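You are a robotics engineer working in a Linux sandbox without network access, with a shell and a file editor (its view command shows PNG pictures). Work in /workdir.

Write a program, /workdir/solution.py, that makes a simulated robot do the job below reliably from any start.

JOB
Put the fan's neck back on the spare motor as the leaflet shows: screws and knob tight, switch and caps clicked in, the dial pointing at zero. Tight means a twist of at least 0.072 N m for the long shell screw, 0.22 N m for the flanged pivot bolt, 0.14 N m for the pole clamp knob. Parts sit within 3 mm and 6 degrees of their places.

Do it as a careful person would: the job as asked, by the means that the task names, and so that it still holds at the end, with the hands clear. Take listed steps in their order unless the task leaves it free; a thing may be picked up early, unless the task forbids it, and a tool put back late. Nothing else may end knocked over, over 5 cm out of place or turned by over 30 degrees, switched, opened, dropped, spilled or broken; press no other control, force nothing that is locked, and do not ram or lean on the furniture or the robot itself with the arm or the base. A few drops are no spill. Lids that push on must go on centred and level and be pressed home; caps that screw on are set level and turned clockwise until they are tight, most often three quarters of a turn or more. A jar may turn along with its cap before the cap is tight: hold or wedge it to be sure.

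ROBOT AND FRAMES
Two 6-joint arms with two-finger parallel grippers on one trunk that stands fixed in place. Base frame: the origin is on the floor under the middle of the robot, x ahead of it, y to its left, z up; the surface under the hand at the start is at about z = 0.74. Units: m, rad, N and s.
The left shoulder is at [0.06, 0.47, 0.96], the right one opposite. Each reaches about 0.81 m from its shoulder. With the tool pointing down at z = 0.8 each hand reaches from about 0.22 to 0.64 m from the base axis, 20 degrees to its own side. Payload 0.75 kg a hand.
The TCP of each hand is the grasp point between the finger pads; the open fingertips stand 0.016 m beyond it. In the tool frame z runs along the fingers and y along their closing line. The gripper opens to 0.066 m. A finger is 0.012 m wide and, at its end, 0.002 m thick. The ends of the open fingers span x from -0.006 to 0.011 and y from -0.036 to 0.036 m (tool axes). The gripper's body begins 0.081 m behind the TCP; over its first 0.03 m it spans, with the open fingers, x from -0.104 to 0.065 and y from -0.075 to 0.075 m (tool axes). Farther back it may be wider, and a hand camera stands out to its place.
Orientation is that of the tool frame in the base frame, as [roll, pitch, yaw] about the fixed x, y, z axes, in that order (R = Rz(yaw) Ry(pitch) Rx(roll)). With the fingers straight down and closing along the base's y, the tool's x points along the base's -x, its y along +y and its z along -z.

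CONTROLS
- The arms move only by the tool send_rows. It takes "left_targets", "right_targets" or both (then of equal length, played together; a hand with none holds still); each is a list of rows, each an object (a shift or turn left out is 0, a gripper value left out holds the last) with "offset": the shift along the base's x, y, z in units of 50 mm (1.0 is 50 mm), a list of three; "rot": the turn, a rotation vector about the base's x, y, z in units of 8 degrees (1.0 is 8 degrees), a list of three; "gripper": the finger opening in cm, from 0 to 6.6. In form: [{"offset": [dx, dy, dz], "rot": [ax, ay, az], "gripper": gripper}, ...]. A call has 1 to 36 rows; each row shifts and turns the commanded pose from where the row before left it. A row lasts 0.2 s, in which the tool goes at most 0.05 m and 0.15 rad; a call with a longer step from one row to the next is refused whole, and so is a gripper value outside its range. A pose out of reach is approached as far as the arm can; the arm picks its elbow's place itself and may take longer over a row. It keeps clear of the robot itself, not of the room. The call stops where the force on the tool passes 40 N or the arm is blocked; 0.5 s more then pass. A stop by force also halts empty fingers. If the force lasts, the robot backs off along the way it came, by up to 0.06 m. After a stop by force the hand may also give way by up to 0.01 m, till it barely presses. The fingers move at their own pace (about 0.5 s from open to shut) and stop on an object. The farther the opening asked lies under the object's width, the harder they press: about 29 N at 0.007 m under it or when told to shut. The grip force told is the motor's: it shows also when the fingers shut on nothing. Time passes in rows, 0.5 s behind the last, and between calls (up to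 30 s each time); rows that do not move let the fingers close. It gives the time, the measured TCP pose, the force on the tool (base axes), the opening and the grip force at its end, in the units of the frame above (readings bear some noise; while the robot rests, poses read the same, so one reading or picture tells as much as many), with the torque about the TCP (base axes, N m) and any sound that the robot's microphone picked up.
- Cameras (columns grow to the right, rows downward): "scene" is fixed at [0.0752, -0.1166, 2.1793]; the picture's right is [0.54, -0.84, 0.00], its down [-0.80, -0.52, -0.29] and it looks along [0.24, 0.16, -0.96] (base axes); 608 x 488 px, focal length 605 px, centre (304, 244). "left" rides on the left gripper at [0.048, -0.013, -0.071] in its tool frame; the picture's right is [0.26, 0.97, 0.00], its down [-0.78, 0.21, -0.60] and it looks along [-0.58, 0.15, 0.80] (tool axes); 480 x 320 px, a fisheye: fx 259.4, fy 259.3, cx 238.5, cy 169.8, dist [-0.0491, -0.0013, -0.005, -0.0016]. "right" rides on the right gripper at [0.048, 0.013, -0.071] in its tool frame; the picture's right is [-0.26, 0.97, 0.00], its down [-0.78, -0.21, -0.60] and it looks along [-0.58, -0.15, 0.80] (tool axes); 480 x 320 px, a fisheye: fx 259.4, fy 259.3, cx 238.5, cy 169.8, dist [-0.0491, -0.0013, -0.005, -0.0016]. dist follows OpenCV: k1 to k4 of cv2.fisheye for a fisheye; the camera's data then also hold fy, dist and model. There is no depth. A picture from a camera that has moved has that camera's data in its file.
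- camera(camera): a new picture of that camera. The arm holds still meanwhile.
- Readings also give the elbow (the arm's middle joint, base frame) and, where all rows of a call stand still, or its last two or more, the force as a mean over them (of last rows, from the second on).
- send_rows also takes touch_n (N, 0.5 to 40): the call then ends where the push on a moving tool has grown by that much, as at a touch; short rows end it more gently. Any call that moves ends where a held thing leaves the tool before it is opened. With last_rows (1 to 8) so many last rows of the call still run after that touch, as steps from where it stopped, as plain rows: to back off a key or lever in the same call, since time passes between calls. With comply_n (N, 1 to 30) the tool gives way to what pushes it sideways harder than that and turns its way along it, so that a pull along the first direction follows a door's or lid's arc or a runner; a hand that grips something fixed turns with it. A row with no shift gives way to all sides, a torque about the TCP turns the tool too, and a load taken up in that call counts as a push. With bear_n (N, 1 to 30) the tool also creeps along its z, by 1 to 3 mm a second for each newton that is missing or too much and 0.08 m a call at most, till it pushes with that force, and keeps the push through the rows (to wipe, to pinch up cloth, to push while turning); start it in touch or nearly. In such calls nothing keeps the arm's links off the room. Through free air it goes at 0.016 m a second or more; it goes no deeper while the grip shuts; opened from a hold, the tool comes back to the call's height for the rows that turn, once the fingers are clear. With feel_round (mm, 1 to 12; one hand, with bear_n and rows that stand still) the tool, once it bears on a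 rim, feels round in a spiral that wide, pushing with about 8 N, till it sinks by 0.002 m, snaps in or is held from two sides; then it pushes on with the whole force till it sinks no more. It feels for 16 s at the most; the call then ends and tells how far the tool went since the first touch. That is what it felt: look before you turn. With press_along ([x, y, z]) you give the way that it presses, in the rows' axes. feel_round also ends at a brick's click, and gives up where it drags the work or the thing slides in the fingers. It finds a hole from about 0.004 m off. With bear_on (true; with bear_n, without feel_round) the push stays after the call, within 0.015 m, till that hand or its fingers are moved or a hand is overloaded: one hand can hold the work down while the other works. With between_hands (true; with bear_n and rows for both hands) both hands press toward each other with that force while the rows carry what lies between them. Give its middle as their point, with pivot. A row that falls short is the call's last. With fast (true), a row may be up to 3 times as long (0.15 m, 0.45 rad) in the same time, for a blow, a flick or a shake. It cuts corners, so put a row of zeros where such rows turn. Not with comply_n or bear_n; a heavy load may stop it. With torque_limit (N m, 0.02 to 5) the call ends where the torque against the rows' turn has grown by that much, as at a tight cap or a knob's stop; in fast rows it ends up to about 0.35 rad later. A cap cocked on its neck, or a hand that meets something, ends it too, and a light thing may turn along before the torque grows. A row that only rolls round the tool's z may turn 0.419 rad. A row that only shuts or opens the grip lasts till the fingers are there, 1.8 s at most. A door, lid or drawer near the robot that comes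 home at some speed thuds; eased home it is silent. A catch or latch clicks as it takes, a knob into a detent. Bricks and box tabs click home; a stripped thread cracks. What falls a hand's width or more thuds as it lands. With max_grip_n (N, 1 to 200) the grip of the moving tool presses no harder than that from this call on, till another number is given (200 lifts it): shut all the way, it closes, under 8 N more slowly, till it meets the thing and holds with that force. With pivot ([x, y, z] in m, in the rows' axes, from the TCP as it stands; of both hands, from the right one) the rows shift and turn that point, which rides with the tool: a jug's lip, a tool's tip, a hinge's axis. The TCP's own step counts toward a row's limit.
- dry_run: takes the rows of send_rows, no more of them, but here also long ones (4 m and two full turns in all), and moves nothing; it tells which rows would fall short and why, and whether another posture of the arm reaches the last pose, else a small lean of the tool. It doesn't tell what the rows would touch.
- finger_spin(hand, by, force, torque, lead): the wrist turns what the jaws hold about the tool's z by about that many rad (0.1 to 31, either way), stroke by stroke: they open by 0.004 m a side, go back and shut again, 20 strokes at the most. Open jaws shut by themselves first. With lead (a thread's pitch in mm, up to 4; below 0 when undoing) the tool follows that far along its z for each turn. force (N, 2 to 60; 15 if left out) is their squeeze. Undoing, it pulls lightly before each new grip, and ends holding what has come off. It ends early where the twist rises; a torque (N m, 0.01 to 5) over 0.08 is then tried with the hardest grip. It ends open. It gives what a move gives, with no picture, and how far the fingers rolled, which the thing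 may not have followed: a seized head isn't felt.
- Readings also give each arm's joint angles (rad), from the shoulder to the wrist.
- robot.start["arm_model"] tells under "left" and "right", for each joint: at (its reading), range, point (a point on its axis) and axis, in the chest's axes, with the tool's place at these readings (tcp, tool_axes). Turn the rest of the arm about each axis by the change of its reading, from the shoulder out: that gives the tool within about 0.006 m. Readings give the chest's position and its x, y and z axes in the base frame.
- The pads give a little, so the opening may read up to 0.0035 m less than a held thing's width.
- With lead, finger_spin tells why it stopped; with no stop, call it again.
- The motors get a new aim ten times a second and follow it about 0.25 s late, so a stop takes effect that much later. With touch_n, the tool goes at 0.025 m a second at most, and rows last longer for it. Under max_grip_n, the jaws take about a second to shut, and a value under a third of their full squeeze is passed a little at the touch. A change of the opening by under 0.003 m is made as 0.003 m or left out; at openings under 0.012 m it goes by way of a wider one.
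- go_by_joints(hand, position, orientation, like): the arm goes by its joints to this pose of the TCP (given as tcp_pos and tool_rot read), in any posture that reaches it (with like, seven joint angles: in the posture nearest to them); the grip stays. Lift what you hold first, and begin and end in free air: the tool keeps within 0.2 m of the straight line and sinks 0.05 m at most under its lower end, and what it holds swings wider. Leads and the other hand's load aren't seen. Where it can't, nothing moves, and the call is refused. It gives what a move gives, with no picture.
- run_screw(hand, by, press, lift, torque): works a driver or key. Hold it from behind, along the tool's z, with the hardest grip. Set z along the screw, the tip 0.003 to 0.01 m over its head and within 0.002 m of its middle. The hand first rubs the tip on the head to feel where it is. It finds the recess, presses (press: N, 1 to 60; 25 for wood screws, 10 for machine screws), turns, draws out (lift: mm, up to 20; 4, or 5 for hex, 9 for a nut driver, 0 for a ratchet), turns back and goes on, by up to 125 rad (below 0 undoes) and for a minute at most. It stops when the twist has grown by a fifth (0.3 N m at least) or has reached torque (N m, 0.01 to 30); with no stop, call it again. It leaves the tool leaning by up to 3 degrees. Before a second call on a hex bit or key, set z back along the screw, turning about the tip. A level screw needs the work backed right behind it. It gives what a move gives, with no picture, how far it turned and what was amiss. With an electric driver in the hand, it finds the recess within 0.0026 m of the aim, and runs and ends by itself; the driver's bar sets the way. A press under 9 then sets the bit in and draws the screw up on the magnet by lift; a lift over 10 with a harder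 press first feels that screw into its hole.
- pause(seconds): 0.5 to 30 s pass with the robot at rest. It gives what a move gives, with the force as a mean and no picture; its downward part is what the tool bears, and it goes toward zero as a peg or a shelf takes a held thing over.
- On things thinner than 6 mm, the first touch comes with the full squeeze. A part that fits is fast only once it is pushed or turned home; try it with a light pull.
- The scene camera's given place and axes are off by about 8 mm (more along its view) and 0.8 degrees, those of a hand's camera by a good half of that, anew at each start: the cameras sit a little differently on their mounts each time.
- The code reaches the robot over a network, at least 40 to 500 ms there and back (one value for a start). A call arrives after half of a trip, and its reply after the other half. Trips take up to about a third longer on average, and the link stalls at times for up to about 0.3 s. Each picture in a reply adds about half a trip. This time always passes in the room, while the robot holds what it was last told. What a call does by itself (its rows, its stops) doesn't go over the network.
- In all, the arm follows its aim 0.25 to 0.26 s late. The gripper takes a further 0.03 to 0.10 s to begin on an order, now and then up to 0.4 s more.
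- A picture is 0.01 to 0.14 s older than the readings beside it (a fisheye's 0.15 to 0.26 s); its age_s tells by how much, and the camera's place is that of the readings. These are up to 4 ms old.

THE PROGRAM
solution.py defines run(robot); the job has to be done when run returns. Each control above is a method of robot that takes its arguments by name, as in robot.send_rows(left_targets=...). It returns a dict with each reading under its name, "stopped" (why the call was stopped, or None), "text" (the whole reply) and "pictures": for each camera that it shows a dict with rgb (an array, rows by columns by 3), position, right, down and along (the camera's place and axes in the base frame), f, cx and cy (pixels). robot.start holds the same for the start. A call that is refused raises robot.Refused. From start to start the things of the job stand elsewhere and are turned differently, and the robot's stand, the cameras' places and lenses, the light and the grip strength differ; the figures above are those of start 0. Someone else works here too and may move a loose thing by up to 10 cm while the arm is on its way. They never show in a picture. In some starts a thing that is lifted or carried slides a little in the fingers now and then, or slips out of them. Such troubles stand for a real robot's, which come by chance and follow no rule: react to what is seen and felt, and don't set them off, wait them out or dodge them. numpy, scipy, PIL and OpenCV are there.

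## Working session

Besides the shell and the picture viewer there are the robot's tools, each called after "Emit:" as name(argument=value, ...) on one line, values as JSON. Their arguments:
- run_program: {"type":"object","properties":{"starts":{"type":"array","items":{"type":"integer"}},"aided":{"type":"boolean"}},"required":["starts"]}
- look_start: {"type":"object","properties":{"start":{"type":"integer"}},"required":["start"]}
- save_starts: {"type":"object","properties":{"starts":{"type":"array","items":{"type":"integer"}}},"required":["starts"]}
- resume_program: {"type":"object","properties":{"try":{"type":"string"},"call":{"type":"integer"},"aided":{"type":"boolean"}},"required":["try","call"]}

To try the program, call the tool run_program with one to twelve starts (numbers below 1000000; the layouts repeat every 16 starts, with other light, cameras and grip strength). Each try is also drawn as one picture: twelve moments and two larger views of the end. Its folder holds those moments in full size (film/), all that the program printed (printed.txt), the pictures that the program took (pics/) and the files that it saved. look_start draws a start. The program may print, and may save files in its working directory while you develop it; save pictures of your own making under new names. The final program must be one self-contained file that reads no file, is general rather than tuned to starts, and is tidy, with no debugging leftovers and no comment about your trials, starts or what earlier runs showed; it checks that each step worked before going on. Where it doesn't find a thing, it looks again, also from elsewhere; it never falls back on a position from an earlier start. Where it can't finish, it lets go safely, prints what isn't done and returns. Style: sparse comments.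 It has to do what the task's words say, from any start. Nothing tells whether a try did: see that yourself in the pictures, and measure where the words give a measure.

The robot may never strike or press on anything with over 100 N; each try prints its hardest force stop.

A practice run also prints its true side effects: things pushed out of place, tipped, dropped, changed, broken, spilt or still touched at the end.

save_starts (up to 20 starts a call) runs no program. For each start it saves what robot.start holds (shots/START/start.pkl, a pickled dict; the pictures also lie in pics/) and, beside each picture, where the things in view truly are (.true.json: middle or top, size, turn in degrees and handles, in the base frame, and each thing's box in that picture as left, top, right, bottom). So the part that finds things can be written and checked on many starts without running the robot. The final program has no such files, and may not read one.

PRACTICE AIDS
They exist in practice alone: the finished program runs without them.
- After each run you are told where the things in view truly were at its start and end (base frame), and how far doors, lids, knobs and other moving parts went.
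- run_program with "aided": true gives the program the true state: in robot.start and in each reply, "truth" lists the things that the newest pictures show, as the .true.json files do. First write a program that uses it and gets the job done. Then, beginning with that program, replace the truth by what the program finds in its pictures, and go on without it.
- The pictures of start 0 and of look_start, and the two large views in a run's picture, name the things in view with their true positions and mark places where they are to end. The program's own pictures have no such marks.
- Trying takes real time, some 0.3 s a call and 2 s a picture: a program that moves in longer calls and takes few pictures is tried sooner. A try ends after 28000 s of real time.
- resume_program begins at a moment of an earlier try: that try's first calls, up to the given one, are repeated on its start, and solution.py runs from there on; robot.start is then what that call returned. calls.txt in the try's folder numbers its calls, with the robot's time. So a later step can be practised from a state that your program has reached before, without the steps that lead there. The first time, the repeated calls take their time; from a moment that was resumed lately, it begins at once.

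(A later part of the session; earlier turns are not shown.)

```bash
cd /workdir; ls runs/061_start612 runs/061_start612/film; ls runs/061_start612/pics | wc -l; head -5 runs/061_start612/calls.txt | cut -c1-250; tail -5 runs/061_start612/calls.txt | cut -c1-250; grep -n -i -E "heard|click|snap" runs/061_start612/calls.txt | cut -c1-200 | head -40; grep -n "AS_FOUND" -B3 -A6 src/*.py | cut -c1-200 | head -120
```

```text
runs/061_start612:
calls.txt
film
film.png
pics
printed.txt
solution.py

runs/061_start612/film:
00_0s.png
01_62s.png
02_106s.png
03_232s.png
04_356s.png
05_560s.png
06_771s.png
07_1057s.png
08_1306s.png
09_1617s.png
10_1891s.png
11_2294s.png
338
1 2.2 s go_by_joints
2 4.1 s go_by_joints
3 6.6 s send_rows
4 7.5 s go_by_joints
5 7.7 s camera
1697 2287.2 s send_rows
1698 2288.5 s send_rows
1699 2289.8 s send_rows
1700 2293.1 s send_rows
1701 2294.0 s go_by_joints
src/h_search.py-5-HIGH_VIEWS = ((0.33, 0.20, -10, 15), (0.42, 0.36, -80, 10), (0.50, 0.22, -150, 25), (0.33, 0.06, 40, 10))
src/h_search.py-6-# The switch takes the dial one way round only, but its four sides look alike. Its zero is taken to be on the side that it lies on,
src/h_search.py-7-# or if it stands, on the side that needs the least turn. Its x axis points away from that side.
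src/h_search.py:8:AS_FOUND = np.outer([0, -1, 3, 0], [1, 0, 0, 0])
src/h_search.py-9-# What a fit has to be worth.
src/h_search.py-10-LIKELY, SURE = 1.25, 2.1
src/h_search.py-11-
src/h_search.py-12-
src/h_search.py-13-def pointing(T, pictures):
src/h_search.py-14-    """The dial's pose, turned so that its x axis lies along the white stripe."""
--
src/h_search.py-193-        for worth, part, fit, views in sorted(found, key=lambda f: -f[0]):
src/h_search.py-194-            if part.T is None and worth > LIKELY and not self.clashes(part, fit.T):
src/h_search.py-195-                leaning = Fit(part.shape, fit.T, part.doubt(fit.T, (1.5, 1.5, 2.5), (12, 12, 5)), views, self.things(), (2, 1, 1))
src/h_search.py:196:                part.T, part.sure = part.facing(leaning.T if leaning.score > 1.2 * fit.score else fit.T, AS_FOUND), worth > SURE
src/h_search.py-197-                part.last_seen = [fit.T]
src/h_search.py-198-
src/h_search.py-199-    def slanted(self, part, volume, middle):
src/h_search.py-200-        """Distinct poses about a point, at any slant, in which a part rests on something and best fills what shows there."""
src/h_search.py-201-        def merits(poses):
src/h_search.py-202-            cells = ((p @ poses[:, :3, :3].transpose(0, 2, 1) + poses[:, None, :3, 3] - cube[0, 0, 0]) / step for p in points)
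--
src/h_search.py-247-        note("found", found)
src/h_search.py-248-        note("rummaged", float(found[0][0]) if found else 0)
src/h_search.py-249-        worth = found[0][0] if found else 0
src/h_search.py:250:        part.T, part.sure = (part.facing(guesses[0], AS_FOUND), worth > SURE) if worth > LIKELY else (before, False)
src/h_search.py-251-
src/h_search.py-252-    def locate(self, pictures, low, high, strayed=None):
src/h_search.py-253-        """Looks in a patch of the table for all parts that have no pose: the big ones first, the faint steel ones last."""
src/h_search.py-254-        for wanted in ((WHITE,), (BLACK, GREY, RED, BROWN, ORANGE), (STEEL,)):
src/h_search.py-255-            parts, before = [], None
src/h_search.py-256-            while parts != before:
--
src/h_search.py-385-                p.T = None
src/h_search.py-386-            found = self.seek(middle, size, count, strayed=part)
src/h_search.py-387-            for p, T in before.items():
src/h_search.py:388:                p.T = T if p.T is None else p.facing(p.T, AS_FOUND if T is None else T)
src/h_search.py-389-            if found:
src/h_search.py-390-                return
src/h_search.py-391-        raise Trouble(f"the {part.name} can't be found")
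src/h_search.py-392-
src/h_search.py-393-    def survey(self):
src/h_search.py-394-        """Calibrates both arms on the cradle and finds all parts."""
```

View /workdir/runs/061_start612/film.png

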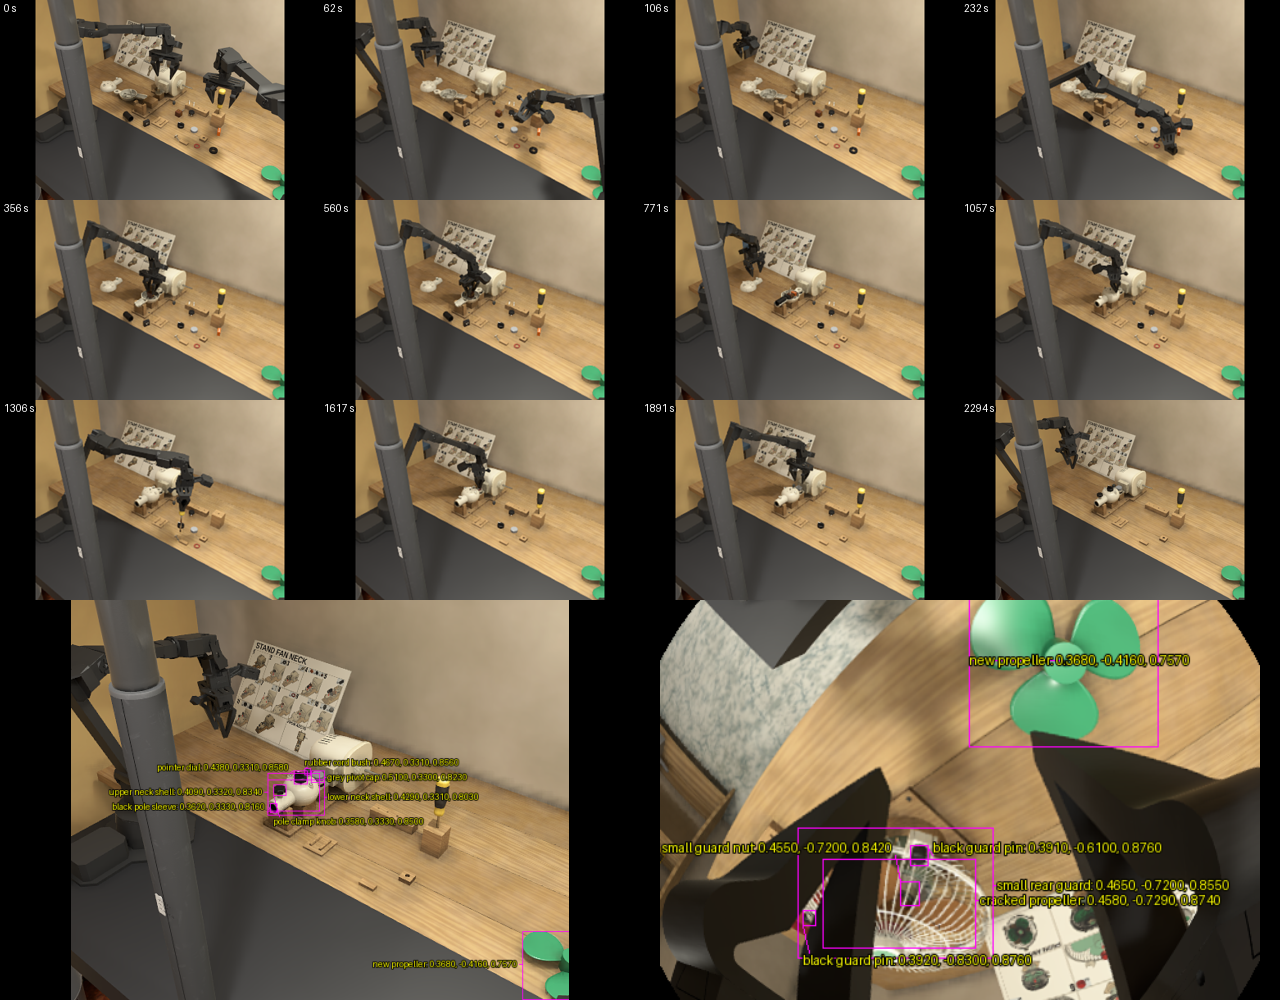

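```bash
cd /workdir; ls runs/061_start612/pics | sed 's/\..*//' | uniq | tr '\n' ' ' | cut -c1-1800; echo; grep camera runs/061_start612/calls.txt | awk '{printf "%s:%d ",$1,$2}' | cut -c1-2000; echo; sed -n '/^class Part/,/^SEATS/p' src/e_parts.py | cut -c1-170 | head -130
```

```text
000_left 000_right 000_scene 006_left 010_left 013_left 017_left 023_right 027_right 031_right 035_right 039_right 043_right 047_right 050_right 056_left 060_left 064_left 067_left 071_left 075_left 079_left 084_left 088_left 091_left 095_left 098_left 1004_right 1009_left 1021_left 1025_left 1037_left 104_right 1053_left 1056_left 1069_left 1078_left 1081_left 1086_left 1089_left 1096_left 1099_left 110_left 1122_left 1127_left 119_left 122_left 1232_right 1248_right 1251_right 1254_left 1259_left 1265_left 1277_left 1309_left 1312_left 1315_right 1332_right 1337_right 1357_right 1363_left 1372_left 1375_left 1399_left 1406_left 1409_left 1429_left 1437_left 1440_left 144_left 1456_left 1460_left 147_left 1562_left 1570_left 1573_left 158_left 1598_left 1621_left 1628_left 162_left 1631_left 1663_left 1682_left 1691_left 1695_left 1714_left 1736_left 1745_left 1748_left 186_left 189_left 198_left 201_left 216_left 231_left 238_left 251_left 255_left 261_left 268_left 272_left 276_left 283_left 294_left 319_left 323_left 326_left 330_left 334_left 338_left 342_left 351_left 364_left 367_left 377_left 380_left 410_right 419_right 434_right 440_left 449_left 452_left 469_left 472_left 481_left 484_left 495_left 511_left 526_left 531_left 540_left 543_left 558_left 562_left 569_left 572_left 588_left 591_left 605_left 609_left 611_left 636_left 639_left 642_left 646_left 711_left 728_left 733_left 735_left 754_left 758_left 829_right 850_right 854_right 857_left 864_left 869_left 876_left 899_left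 908_left 938_left 941_left 947_left 971_left 975_left 978_right 985_right 990_right 

5:7 8:12 11:17 14:25 19:40 22:44 25:49 28:57 31:63 34:69 37:77 40:80 45:90 48:93 51:100 54:104 57:107 60:115 63:121 67:132 70:136 73:140 76:179 79:184 84:195 89:227 97:235 100:242 120:264 123:271 133:282 136:289 159:311 162:316 170:324 173:328 187:341 202:354 208:360 221:371 225:374 230:379 237:385 241:388 245:392 251:397 262:407 286:435 289:443 292:446 296:460 299:474 303:485 306:505 315:515 327:532 330:539 340:550 343:555 371:593 380:603 395:619 400:633 409:642 412:648 428:664 431:671 440:680 443:687 453:697 469:711 484:725 488:733 497:743 500:750 515:765 518:771 525:778 528:788 544:804 547:810 560:823 564:828 566:831 590:857 593:866 596:871 600:876 663:983 680:999 684:1004 686:1006 705:1027 709:1035 778:1150 799:1170 802:1174 805:1180 812:1188 817:1201 824:1207 847:1230 855:1237 885:1263 888:1270 894:1275 918:1296 921:1307 924:1312 930:1320 935:1330 949:1349 954:1361 966:1373 969:1379 981:1391 997:1406 1000:1417 1013:1429 1022:1445 1025:1449 1029:1460 1032:1472 1039:1479 1042:1486 1065:1509 1070:1521 1173:1667 1189:1683 1192:1687 1195:1693 1200:1699 1205:1711 1217:1722 1249:1750 1252:1756 1255:1761 1266:1774 1271:1784 1290:1807 1296:1819 1305:1830 1308:1834 1332:1860 1339:1868 1342:1874 1361:1896 1369:1904 1372:1908 1388:1923 1392:1932 1493:2072 1501:2080 1504:2084 1528:2107 1551:2135 1558:2142 1561:2145 1593:2175 1612:2199 1621:2208 1624:2211 1643:2229 1665:2256 1674:2265 1677:2268 

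class Part(Thing):
    """A loose part, the ways it can rest and those it may be set down in.

    It fits again after 1 / fold of a turn about its z, and looks the same after that or after 1 / looks of a turn.
    In a deceptive one, one face may pass for another. A slender one is held so that the camera sees its tip, and needs a steady hand.
    `clarity` is how well its edges show, beside those of other parts.
    """

    def __init__(self, name, shape, fold, colour, pinches, rests=(0,), stays=None, looks=None, deceptive=False, slender=False, clarity=1.0):
        super().__init__(shape)
        self.name, self.fold, self.colour, self.deceptive, self.slender, self.clarity = name, fold, colour, deceptive, slender, clarity
        self.fitted, self.wound, self.misses, self.presses, self.fumbles, self.last_seen = False, 0.0, 0, 0, [], []
        self.turns, self.alike = (spun(2, np.arange(n) * 2 * np.pi / n) for n in (fold, looks or fold))
        points = np.vstack([shape.edges(eye)[:, :3] for eye in (EX, EY, EX + EY, EX - EY)])
        self.points = points[np.unique((points / (0.13 * shape.radius)).round(), axis=0, return_index=True)[1]]
        leans = [[turn(EY, r) if np.isscalar(r) else r for r in ways] for ways in (rests, stays or rests[:1])]
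        self.rests, self.stays = ([lifted(R, -(points @ R[2, :3]).min()) for R in ways] for ways in leans)
        grips = [(F @ turn(EZ, flip) @ turn(EY, tilt) @ DOWN @ pose(-PAD), *rest)
                 for F, *rest in pinches for flip in ((0, 180) if fold % 2 or F[2, 1] or F[0, 3] else (0,)) for tilt in np.arange(-180, 180, 7.5)]
        body = HAND[:, 4] * (HAND[:, 3] == 0)
        grips = [g for g in grips if (shape.distance(apply(g[0], HAND[:, :3] + HAND[:, 3:4] * EY * (g[1] + 2 * MM))) > body).all()]
        grips = [g for g in grips if not slender or inv(g[0])[0, 3] > 6 * MM]
        self.grips, self.widths, self.dislikes, self.askews = map(np.array, zip(*grips))

    def facing(self, T, earlier):
        """Of the poses that look like T, the one that is most like an earlier one, above all in its x axis."""
        return max(T @ self.alike, key=lambda T: (T * earlier)[:3, :2].sum(0) @ (3, 1))

    def resting(self, T):
        """The rest that is nearest to a pose."""
        return max(np.concatenate([rest @ self.alike for rest in self.rests]), key=lambda rest: T[2, :3] @ rest[2, :3])

    def same_side_up(self, A, B):
        return ((self.resting(A) @ self.turns)[:, 2, :3] @ self.resting(B)[2, :3]).max() > 0.999

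    def settled(self, T, floor):
        """The pose in which it comes to rest when let go at T."""
        rest = self.resting(T)
        R = T @ inv(rest)
        rest = turn(EZ, heading([R[0, 0] + R[1, 1], R[1, 0] - R[0, 1]])) @ rest
        return pose([*(apply(T, self.shape.middle) - apply(rest, self.shape.middle))[:2], floor]) @ rest

    def over(self, T, height):
        """The point that lies a height over its top."""
        return np.r_[apply(T, self.shape.middle)[:2], apply(T, self.points)[:, 2].max() + height]

    def bite(self, tools, widths):
        """For some tool poses, how far from their tips both jaws still meet the part."""
        depths, shares = np.arange(1, 26, 1.5) * MM, np.array([[0.47, 0.4], [-0.47, -0.4]])
        tools = (inv(self.T) @ tools @ pose(TIP + PAD * EX))[:, None, None, None, :3]
        points = tools[..., 3] + tools[..., 1] * (widths[:, None, None] * shares)[..., None, None] - tools[..., 2] * depths[:, None]
        return np.where(self.shape.distance(points) < 0, depths, 0.5 * MM).max((2, 3)).min(1)

    def misgivings(self, tools):
        """A cost for tool poses like those with which taking it has failed."""
        return sum(3 * np.exp(-(((tools - T)[:, :3] / [0.5, 0.5, 0.5, 10 * MM]) ** 2).sum((1, 2))) for T in self.fumbles)

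    def doubt(self, T, mm, degrees, point=None, rolled=0):
        """Covariance in the part's frame, from deviations about its middle or a point, in the axes that T is given in."""
        A = adjoint(inv(T) @ pose(apply(T, self.shape.middle) if point is None else point))
        A[5] *= self.fold != ROUND
        return A @ spread(mm, degrees) @ A.T + spread(0, (0, 0, rolled * (4 < self.fold < ROUND)))


def make_parts():
    around, flat = np.arange(0, 180, 30), turn(EX, 90)
    screws = [Part(f"{side} shell screw", screw_shape(), ROUND, STEEL, pinch(42.5, 8.2) + pinch(42, 8.2, -2.9, dislike=2)
                   + pinch(24, 4.8, -1.2, dislike=1, askew=40), (87,), slender=True) for side in ("left", "right")]
    return dict(
        ring=Part("tilt ring", ring_shape(), ROUND, BLACK, pinch(5, 37.4) + pinch(7, 37.4, dislike=0.3)),
        lower=Part("lower shell", lower_shape(), 1, WHITE, pinch(28, 38.6, -59), (0, 180)),
        switch=Part("switch", switch_shape(), 1, BROWN, pinch(18, 27.5, across=(0, 90))
                    + pinch(14, 27.5, across=(0, 90), dislike=0.5, askew=20), (0, 90), (0, -90), looks=4, deceptive=True),
        terminal=Part("terminal block", terminal_shape(), 2, ORANGE,
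                      pinch(16, 13.4, askew=40) + pinch(16, 31.4, across=(90,)), (0, flat, 90)),
        capacitor=Part("capacitor", capacitor_shape(), 2, BLACK, pinch(21, 13.6, askew=40) + pinch(21, 31.7, across=(90,)), (0, flat)),
        sleeve=Part("pole sleeve", sleeve_shape(), ROUND, BLACK, pinch(0, 31.8, askew=40) + pinch(0, 52, 11, (flat,), 1, 10)
                    + pinch(-17, 31.8, dislike=1, askew=20) + pinch(17, 31.8, dislike=1, askew=20)
                    + pinch(-22, 7, 13.5, (90,), 3, 60) + pinch(22, 7, 13.5, (90,), 3, 60), (90, 0)),
        upper=Part("upper shell", upper_shape(), 1, WHITE, pinch(25, 14.4, -79.5, (90,))),
        screw1=screws[0],
        screw2=screws[1],
        washer=Part("washer", washer_shape(), ROUND, RED, pinch(3.6, 27.4) + pinch(5, 27.4, dislike=0.3) + pinch(6, 27.4, dislike=1)),
        bolt=Part("pivot bolt", bolt_shape(), ROUND, STEEL, pinch(25, 20.8) + pinch(11, 4.6, dislike=1, askew=50)
                  + pinch(26.5, 8, -7, (turn(EY, 19) @ flat,), dislike=2, askew=20), (71, 180), (71, 90)),
        bush=Part("cord bush", bush_shape(), ROUND, BLACK, pinch(13, 15.8), (0, 90, 180), (0, 90)),
        cap=Part("pivot cap", cap_shape(), ROUND, GREY, pinch(8, 34.6)),
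        knob=Part("clamp knob", knob_shape(), 8, BLACK, pinch(22, 29.6, across=(0, 15, 30), askew=20)
                  + pinch(18.5, 29.6, across=(0, 22), dislike=1), (51, 90, 0, 180, 148), (51, 86), clarity=0.65),
        dial=Part("dial", dial_shape(), 1, BLACK, pinch(18, 6.4) + pinch(8, 34, across=around, dislike=4)),
    )


class Seat:
    """Where a part goes on its base part. Its point `lead` meets the rim `entry` millimetres higher, and is surely in below `inside`.

    It is let go `drop` above its place. `push` is the height of its top and the opening of the fingers that press on it.
    In a `shallow` seat a part only stays once it has clicked. One that hides its lead from the camera is fed in `blind`.
    """

    def __init__(self, base, T, entry, inside, lead=(0, 0, 0), drop=0.0, push=(), thread=None, shallow=False, blind=False):
        self.base, self.T, self.push, self.thread, self.shallow, self.blind = base, T, [v * MM for v in push], thread, shallow, blind
        self.entry, self.inside, self.lead, self.drop = entry * MM, inside * MM, np.array(lead) * MM, drop * MM


class Thread:
    """The twist that a fastener needs, its pitch and turns, the height of its recess if any, and where the fingertips hold it."""

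    def __init__(self, torque, pitch, turns, head, level, width, flanged=False):
        self.torque, self.turns, self.flanged = torque, turns, flanged
        self.pitch, self.head, self.level, self.opening = np.array([pitch, head, level, width + 8.5]) * MM

    def proud(self, wound):
        """How far it still stands out after some turns."""
        return max(self.turns - wound, 0) * self.pitch


# In the leaflet's order.
SEATS = dict(
```

```bash
cd /workdir; cat > dev/sheet.py <<'EOF'
import sys,glob,cv2,numpy as np,os
run,lo,hi=sys.argv[1],int(sys.argv[2]),int(sys.argv[3]); n=int(sys.argv[4]) if sys.argv[4:] else 6; w=1680//n
f=sorted((int(os.path.basename(x).split('_')[0]),x) for x in glob.glob('/workdir/runs/%s/pics/*.png'%run)+glob.glob('/workdir/runs/%s/pics/*.jpg'%run)); ims=[]
for i,x in f:
    if lo<=i<=hi:
        im=cv2.resize(cv2.imread(x)[::-1,::-1],(w,w*2//3),interpolation=cv2.INTER_AREA); cv2.putText(im,os.path.basename(x)[:-4],(3,14),0,0.5,(0,255,0),1); ims.append(im)
while len(ims)%n: ims.append(ims[0]*0)
cv2.imwrite('/tmp/a.png',np.vstack([np.hstack(ims[i:i+n]) for i in range(0,len(ims),n)]))
EOF
python dev/sheet.py 061_start612 250 500 6
```

```text
(no output)
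```

View /tmp/a.png

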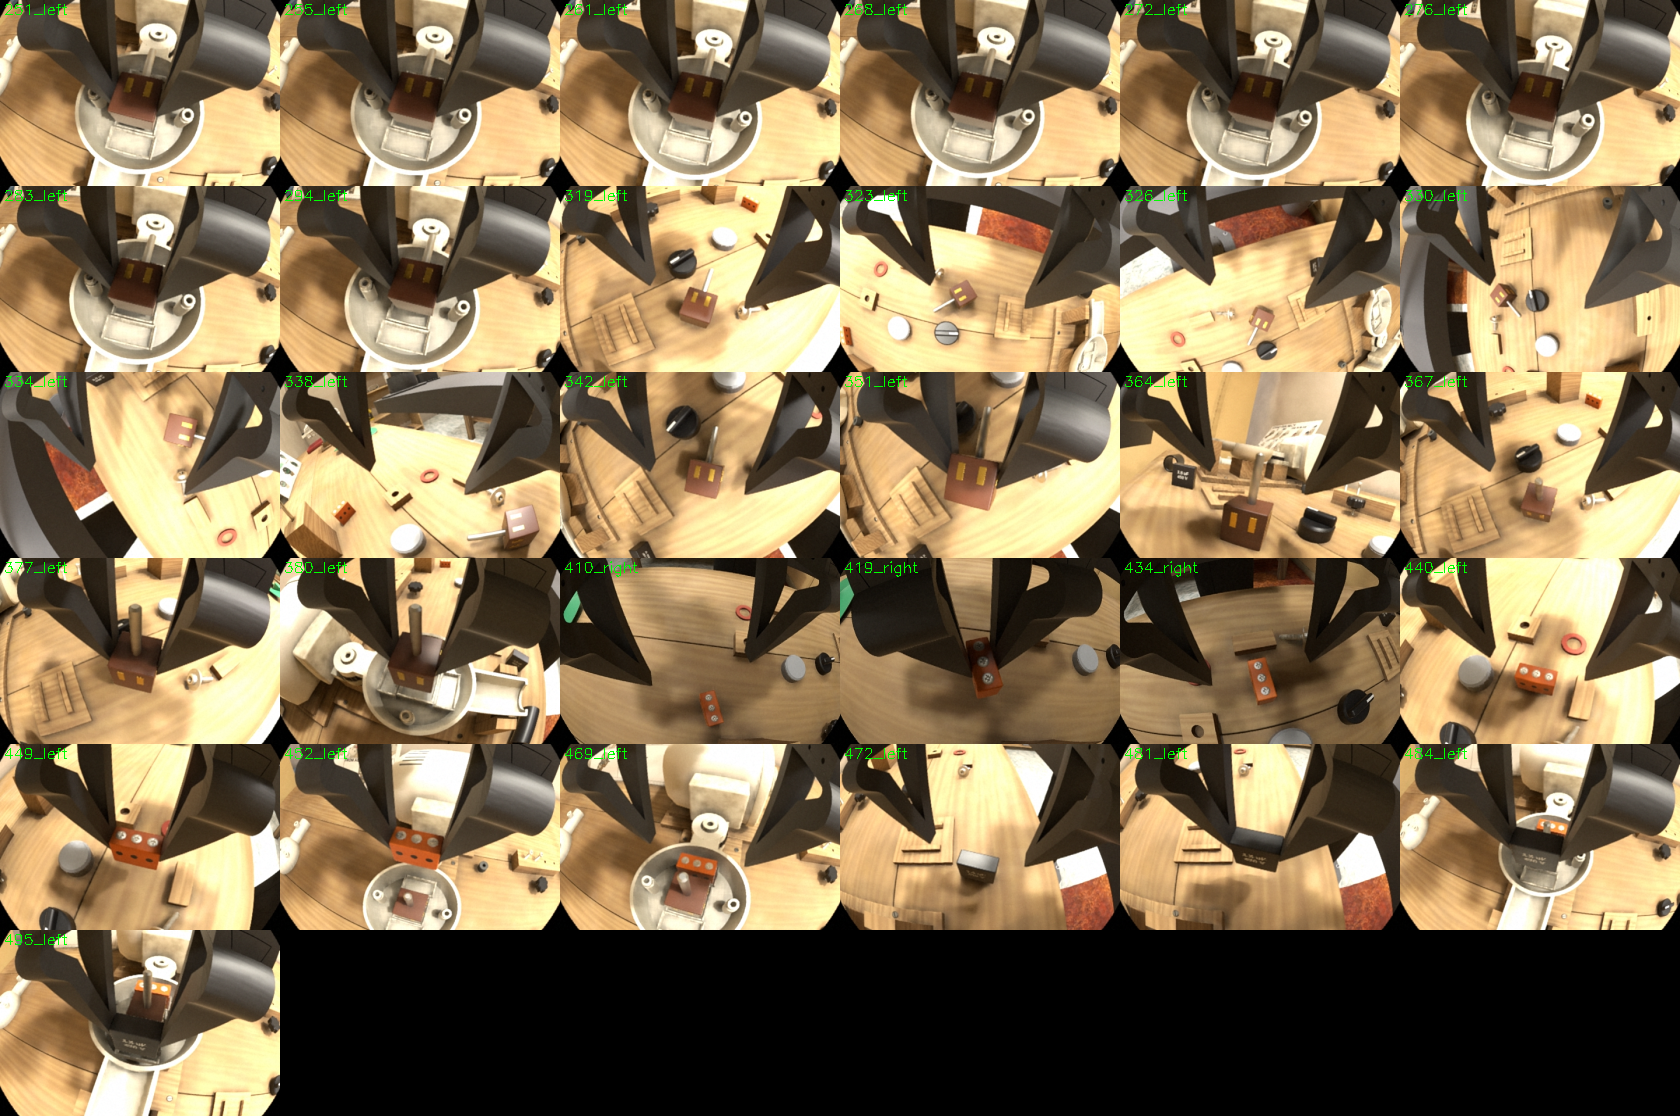

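```bash
cd /workdir; python dev/sheet.py 061_start612 160 240 4; cp /tmp/a.png /tmp/b.png; python dev/sheet.py 061_start612 1 112 6
```

```text
(no output)
```

View /tmp/b.png

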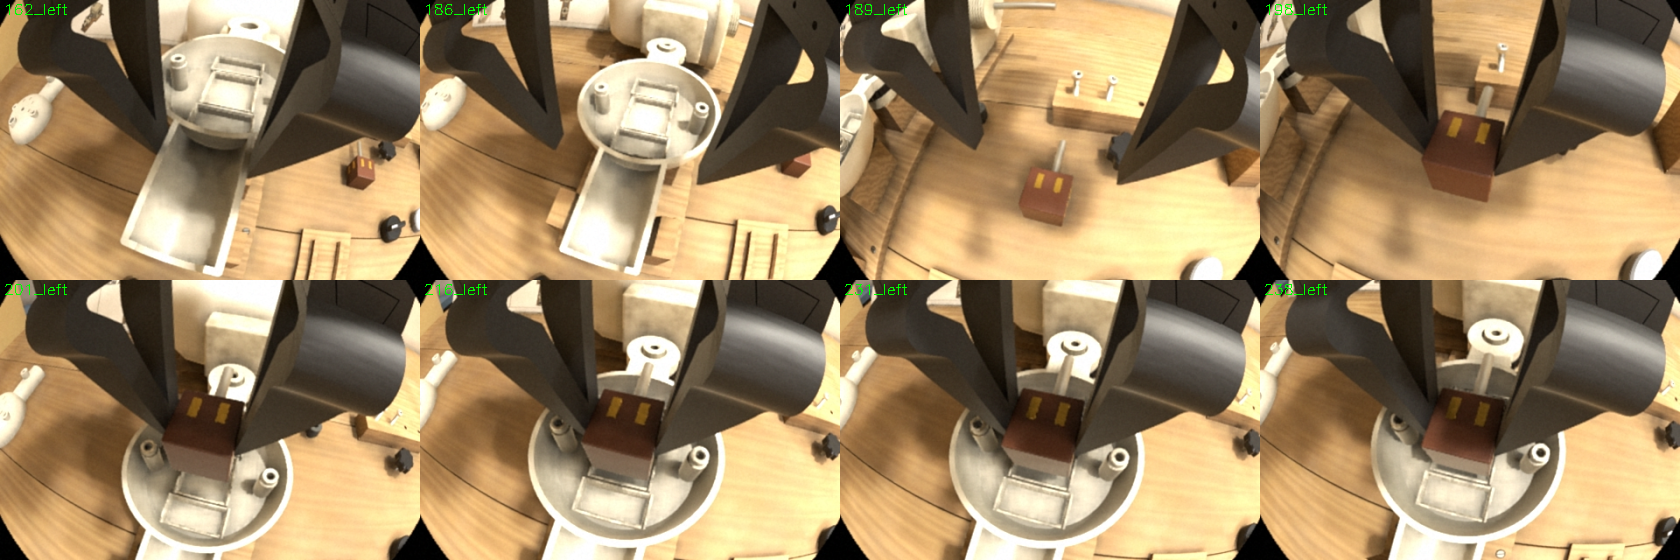

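View /tmp/a.png

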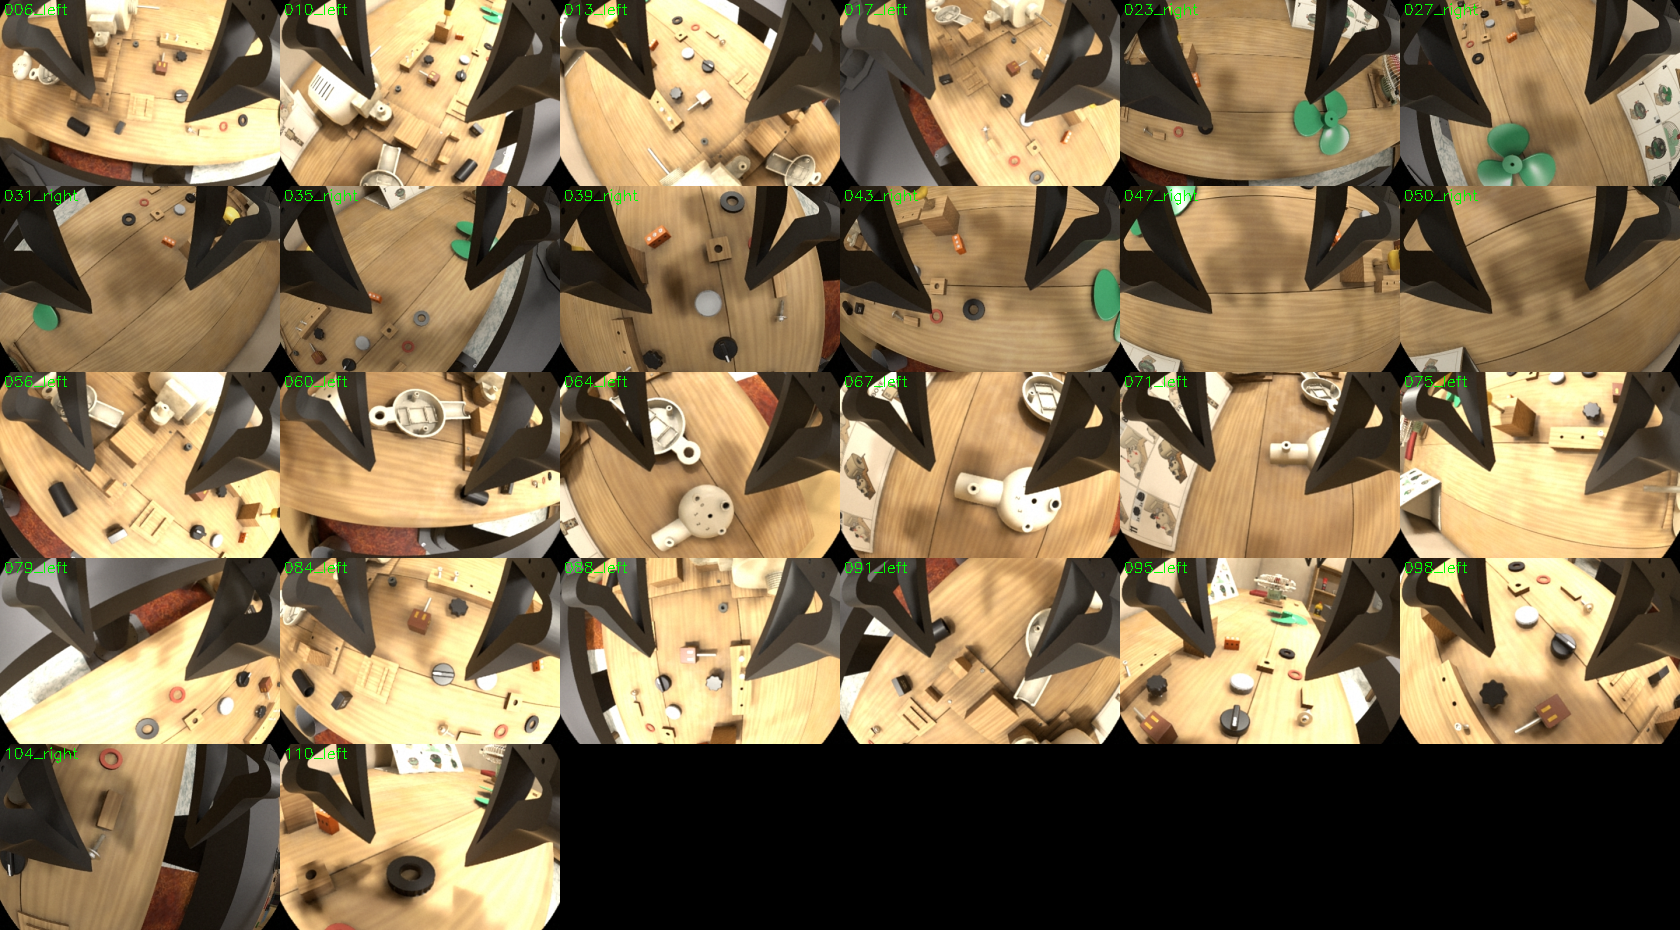

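```bash
cd /workdir/dev; cp ../solution.py /workdir/final_061.py; python mk.py m_job.py "dict(limit=1500, calls=900, steps=[], first='snapshot(\"surveyed\")')"; sed -n '13,198p' ../src/h_search.py | cut -c1-160; grep -n "def switch_shape" -A8 ../src/b_shapes.py; grep -n "switch=Seat" -A1 ../src/e_parts.py
```

```text
def pointing(T, pictures):
    """The dial's pose, turned so that its x axis lies along the white stripe."""
    turns = spun(2, np.arange(0, 360, 3) * DEG)
    spokes = (T @ turns @ np.array([[r * MM, 0, 23 * MM, 1] for r in (6, 8, 10, 12, 14)]).T).transpose(0, 2, 1)[..., :3]
    brightness = np.zeros(len(turns))
    for picture in pictures:
        uv = picture.project(apply(inv(picture.T), spokes)).astype("f4")
        blue = cv2.remap(picture.rgb, uv, None, cv2.INTER_LINEAR)[..., 2].astype(float)
        brightness += np.median(blue - np.maximum(np.roll(blue, 7, 0), np.roll(blue, -7, 0)), 1)
    return T @ turns[brightness.argmax()]


def likeness(tints, colour):
    return 1 / (1 + (((tints[..., 1:] - colour) / [0.3, 1.5]) ** 2).sum(-1) ** 2)


def template(shape, rest):
    """Points in a resting shape, and points of free air beside it; thin limbs get more than their share."""
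    step = np.clip(shape.radius / 20, 1.2 * MM, 2.5 * MM)
    corners = apply(rest, list(itertools.product(*zip(shape.low, shape.high))))
    plan = lattice(corners.min(0) - 9 * MM, corners.max(0) + 9 * MM, step) * [1, 1, 0]
    points = plan[:, :, None] + np.arange(step / 2, corners[:, 2].max(), step)[:, None] * EZ
    solid = shape.distance(apply(inv(rest), points)) < 0
    aside = ndimage.distance_transform_edt(~solid.any(2))[..., None] * step
    beside = (aside > 3.5 * MM) & (ndimage.distance_transform_edt(~solid) * step < 7.5 * MM)
    bulk = ndimage.gaussian_filter(solid * 1.0, 4 * MM / step)
    order = np.random.default_rng(0).exponential(size=solid.shape) * np.where(solid, bulk, 1)
    return [points[where][order[where].argsort()[:int(4000 * shape.radius)]] for where in (solid, beside)]


@functools.cache
def templates(part):
    rests = [pose(apply(rest, part.shape.middle) * [-1, -1, 0]) @ rest for rest in part.rests]
    return [(rest, template(part.shape, rest)) for rest in rests]


def stencil(part):
    """A template in the part's own frame."""
    rest, points = templates(part)[0]
    return [apply(inv(rest), p) for p in points]


class Volume:
    """Voxels over the table, with the share to which pictures show something there, its redness and its brightness."""

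    STEP, LEVELS = 2.5 * MM, 30

    def __init__(self, ground, pictures, wood, pale, things):
        """Before the wood anything shows, before the pale things only what is dark or red."""
        self.ground, self.views = ground, []
        for picture in pictures:
            depth = picture.depth_map([wood, *pale], things)
            bare_wood = picture.depth_map([wood], things) if pale else depth
            _, bare, far = picture.pixels(ground[::4, ::4].reshape(-1, 3), bare_wood)
            if len(far) > 30:
                tints = picture.tints(bare)
                tints[..., 0] *= (bare_wood > 0) | (tints[..., 1] > 0.15) | (tints[..., 2] < -1.1)
                self.views.append((picture, depth, tints))
        rough = self.sample(ground[::2, ::2, None] + np.array([3, 10, 20])[:, None] * MM * EZ)[..., 0].max(-1)
        rough = cv2.resize(rough, None, fx=2, fy=2)[:ground.shape[0], :ground.shape[1]]
        near = ndimage.distance_transform_edt(rough < 0.2) * self.STEP + (ground[..., 2] > TABLE + 47 * MM)
        self.places = np.c_[np.argwhere(near < 10 * MM), ((ground[near < 10 * MM, 2] - TABLE) / self.STEP).round().astype(int)]
        feet = ground[near < 16 * MM] * [1, 1, 0] + TABLE * EZ
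        self.voxels = np.zeros((*ground.shape[:2], self.LEVELS, 3), "f4")
        self.voxels[near < 16 * MM] = self.sample(feet[:, None] + (np.arange(self.LEVELS)[:, None] + 0.5) * self.STEP * EZ, 0.4)

    def sample(self, points, unseen=0.0):
        flat = points.reshape(-1, 3)
        sums, weights = np.zeros((len(flat), 3), "f4"), np.full(len(flat), 0.03, "f4")
        sums[:, 0] = weights * (1 - unseen) ** 2
        for picture, depth, tints in self.views:
            ids, pixels, far = picture.pixels(flat, depth)
            values, weight = tints[pixels], np.minimum(0.22 / far, 1) ** 3
            values[:, 0] = (1 - values[:, 0]) ** 2
            sums[ids] += values * weight[:, None]
            weights[ids] += weight
        sums /= weights[:, None]
        sums[:, 0] = 1 - np.sqrt(sums[:, 0])
        return sums.reshape(points.shape)

    def merits(self, part, points):
        """For each place, how well a template laid there agrees with what shows."""
        strides = np.array([self.voxels.shape[1] * self.LEVELS, self.LEVELS, 1])
        voxels, places = self.voxels.reshape(-1, 3), (self.places @ strides)[:, None]
        inner, outer = (np.floor(p / self.STEP + [0.5, 0.5, 0]).astype(int) @ strides for p in points)
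        first = voxels.take(places + inner[:16], 0, mode="clip").mean(1)
        merits = likeness(first, part.colour)
        likely = merits * first[:, 0] > 0.15
        inside, outside = (voxels.take(3 * (places[likely] + offsets), mode="clip").mean(1) for offsets in (inner, outer))
        merits[likely] *= inside - outside
        return merits * likely

    def guesses(self, part, count):
        """The likeliest poses of a part in each way that it can rest, each with its template."""
        for rest, points in templates(part) if len(self.places) else ():
            fold = part.fold if abs(rest[2, 2]) > 0.99 else 1
            yaws = np.arange(0, 360 / fold, 15 if part.shape.radius < 0.05 else 6)
            merits = np.array([self.merits(part, [apply(turn(EZ, yaw), p) for p in points]) for yaw in yaws])
            least = max(0.1, 0.35 * merits.max())
            for _ in range(count):
                i, j = np.unravel_index(merits.argmax(), merits.shape)
                near = np.linalg.norm(self.places[:, :2] - self.places[j, :2], axis=1) * self.STEP < max(part.shape.radius, 22 * MM)
                for yaw in yaws[i] + np.array([0, 180, 90, -90] if fold == 1 else [0]):
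                    i, j = np.unravel_index((merits * near * (np.abs(wrap(yaws - yaw)) < 40)[:, None]).argmax(), merits.shape)
                    if merits[i, j] > least and near[j]:
                        yield pose(self.ground[tuple(self.places[j, :2])]) @ turn(EZ, yaws[i]) @ rest, [apply(inv(rest), p) for p in points]
                merits[:, near] = 0

    def showing(self, point, count=4):
        """The pictures that show a point from nearest."""
        found = [p for p, depth, _ in self.views if len(p.pixels(point[None], depth)[0])]
        return sorted(found, key=lambda p: norm(p.T[:3, 3] - point))[:count]


class Search(Hands):
    def register(self, arm, pictures):
        """Finds the cradle in an arm's first pictures and calibrates the arm on it; tells whether they agree."""
        if self.bench.T is None:
            guesses = [pose(p) for p in lattice((0.43, -0.02), (0.56, 0.41), 0.06).reshape(-1, 3)]
        else:
            guesses = [self.bench.T @ shift(x, y) for x, y in ((0, 0), (30, 0), (-30, 0), (0, 30), (0, -30))]
        for yaw in (0, -12, 12, -24, 24):
            fits = [(arm.compare(p, self.bench.shape, T @ turn(EZ, yaw), [], **WIDE_SEARCH), p) for p in pictures for T in guesses]
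            fit, best = max(fits, key=lambda found: (found[0].score - 0.2) * found[0].count ** 0.5)
            note("register", fit.score, fit.count, np.array(sorted([f.score * 100 for f, _ in fits if f.count > 100])[::-1]))
            if fit.score > 0.3 and fit.count > 150:
                break
        else:
            return False
        first = self.bench.T is None
        if first:
            self.bench.T = pose([*fit.T[:2, 3], TABLE]) @ turn(EZ, heading(fit.T[:3, 0]))
        agreed = arm.learn(best, self.bench.T, fit) + sum(self.sight_bench(p) for p in pictures if p is not best)
        for _ in range(3 * first):
            self.bench.T = arm.recentre() @ self.bench.T
        self.driver.T = self.bench.T @ DRIVER_HOLE
        return agreed >= 3

    def volume(self, pictures, low, high, pale=()):
        return Volume(self.floor(lattice(low, high, Volume.STEP)), pictures, (self.wood, self.bench.T), pale, self.things())

    def find_leaflet(self, pictures):
        """Slides the leaflet's foot about till it covers no wood and has wood before and beside it."""
        rough, self.leaflet.T = self.leaflet.T, None
        low = rough[:2, 3] - (0.2, 0.32)
        volume = self.volume(pictures, low, low + (0.36, 0.5))
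        covered = volume.sample(volume.ground, 0.5)[..., 0]
        guesses = np.array([rough @ shift(x, y) @ turn(EZ, a) for x in range(-10, 150, 6) for y in range(-50, 70, 10) for a in range(-16, 17, 2)])
        merits = 0
        for sign, x, y in ((1, -90, -202), (-1, -103, -218)):
            points = np.vstack([line((x, y, 0), (x, 100, 0), 8), line((x, y, 0), (0, y, 0), 8)])[:, :3]
            cells = ((guesses[:, :2, :3] @ points.T + guesses[:, :2, 3:] - low[:, None]) / Volume.STEP).transpose(1, 0, 2)
            merits = merits + sign * ndimage.map_coordinates(covered, cells, order=0, cval=0.5).mean(1)
        note("leaflet", merits.max())
        self.leaflet.T, self.leaflet.sure = guesses[merits.argmax()] if merits.max() > 0.3 else rough, True

    def weigh(self, part, guesses, volume, askew=False):
        """Fits a part from each of the guesses, and tells what the passable fits are worth."""
        mm, degrees, blurs = (2.5, 7, (3, 2, 1)) if askew else ((2.5, 2.5, 0.7), (0.7, 0.7, 10), (2, 1))
        for T, (inner, outer) in guesses:
            views = volume.showing(apply(T, part.shape.middle) + 8 * MM * EZ)
            if part is self.parts["dial"]:
                T = pointing(T, views)
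            fit = Fit(part.shape, T, part.doubt(T, mm, degrees), views, self.things(), blurs)
            if fit.count > 90 and fit.score > 0.17:
                filled = volume.sample(apply(fit.T, np.vstack([inner, outer])), 0.4)[:, 0]
                merit = filled[:len(inner)].mean() - filled[len(inner):].mean()
                yield (fit.score - 0.12) * fit.count ** 0.3 + 2 * merit - askew, part, fit, views

    def identify(self, parts, volume):
        """Gives each of the parts the pose that the pictures bear out best, if any."""
        found = []
        for part in parts:
            guesses = list(volume.guesses(part, 3 + 24 // len(parts) if part.shape.radius < 0.05 else 3))
            guesses += [(T, stencil(part)) for T in part.last_seen]
            for thing, hole in ((self.parts["knob"], KNOB_HOLE), (self.driver, DRIVER_HOLE)):
                if part is thing:
                    guesses += [(self.bench.T @ hole @ turn(EZ, a), template(part.shape, np.eye(4))) for a in (0, 22)]
            found += self.weigh(part, guesses, volume)
        note("found", found)
        for worth, part, fit, views in sorted(found, key=lambda f: -f[0]):
            if part.T is None and worth > LIKELY and not self.clashes(part, fit.T):
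                leaning = Fit(part.shape, fit.T, part.doubt(fit.T, (1.5, 1.5, 2.5), (12, 12, 5)), views, self.things(), (2, 1, 1))
                part.T, part.sure = part.facing(leaning.T if leaning.score > 1.2 * fit.score else fit.T, AS_FOUND), worth > SURE
                part.last_seen = [fit.T]

131:def switch_shape():
132-    side, height = 27.5, 27.7
133-    tabs = [outline([apply(turn(EZ, a), [14.2, y + dy, z]) for dy, z in ((-2, 13.8), (2, 13.8), (2, 24), (-2, 24))])
134-            for a in range(0, 360, 90) for y in (-6, 6)]
135-    return Shape([box(side, side, (0, height)), tube(2.9, height, 61.5)], tabs)
136-
137-
138-def dial_shape():
139-    deck = 12.6
162:    switch=Seat("lower", shift(0, 0, 9.7) @ turn(EZ, -90), 5, 4.2, push=(27.7, 14)),
163-    terminal=Seat("lower", shift(26.5, 0, 9.7) @ turn(EZ, 90), 5, 2.5),
```

Emit:
run_program(starts=[612], aided=true)

```text
start 612: the program ran to its end; ended at 195 s after 82 calls; force stops 0; side effects: none; picture: runs/062_start612/film.png
truly, at the start (base frame, m): toothed tilt ring middle [0.348, -0.101, 0.744], turned -146.0 degrees; lower neck shell middle [0.429, 0.473, 0.757], turned 18.0 degrees; black capacitor middle [0.302, 0.246, 0.755], turned -19.0 degrees; orange terminal block middle [0.466, -0.066, 0.752], turned -158.0 degrees; black pole sleeve middle [0.285, 0.352, 0.756], turned -16.0 degrees; upper neck shell middle [0.46, 0.652, 0.758], turned 91.0 degrees; red fibre washer middle [0.329, -0.028, 0.742], turned -75.0 degrees; rotary speed switch middle [0.483, 0.164, 0.754], turned -4.0 degrees; long shell screw middle [0.555, 0.13, 0.766], turned -90.0 degrees; flanged pivot bolt middle [0.313, 0.07, 0.747], turned -145.0 degrees; grey pivot cap middle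 [0.411, 0.038, 0.747], turned 62.0 degrees; pointer dial middle [0.399, 0.107, 0.751], turned -79.0 degrees; rubber cord bush middle [0.532, 0.241, 0.749], turned -175.0 degrees; pole clamp knob middle [0.507, 0.113, 0.753], turned -10.0 degrees; yellow cross screwdriver middle [0.519, -0.025, 0.848], turned 83.0 degrees; new propeller middle [0.368, -0.416, 0.757], turned -40.0 degrees
truly, at the end (base frame, m): toothed tilt ring middle [0.348, -0.101, 0.744], turned -146.0 degrees; lower neck shell middle [0.429, 0.473, 0.757], turned 18.0 degrees; black capacitor middle [0.302, 0.246, 0.755], turned -19.0 degrees; orange terminal block middle [0.466, -0.066, 0.752], turned -158.0 degrees; black pole sleeve middle [0.285, 0.352, 0.756], turned -16.0 degrees; upper neck shell middle [0.46, 0.652, 0.758], turned 91.0 degrees; red fibre washer middle [0.329, -0.028, 0.742], turned -75.0 degrees; rotary speed switch middle [0.483, 0.164, 0.754], turned -4.0 degrees; flanged pivot bolt middle [0.313, 0.07, 0.747], turned -145.0 degrees; grey pivot cap middle [0.411, 0.038, 0.747], turned 62.0 degrees; pointer dial middle [0.399, 0.107, 0.751], turned -79.0 degrees; rubber cord bush middle [0.532, 0.241, 0.749], turned -175.0 degrees; pole clamp knob middle [0.507, 0.113, 0.753], turned -10.0 degrees; black guard pin middle [0.391, -0.61, 0.876], turned -90.0 degrees; new propeller middle [0.368, -0.416, 0.757], turned -40.0 degrees; cracked propeller middle [0.458, -0.729, 0.874], turned -70.0 degrees
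```

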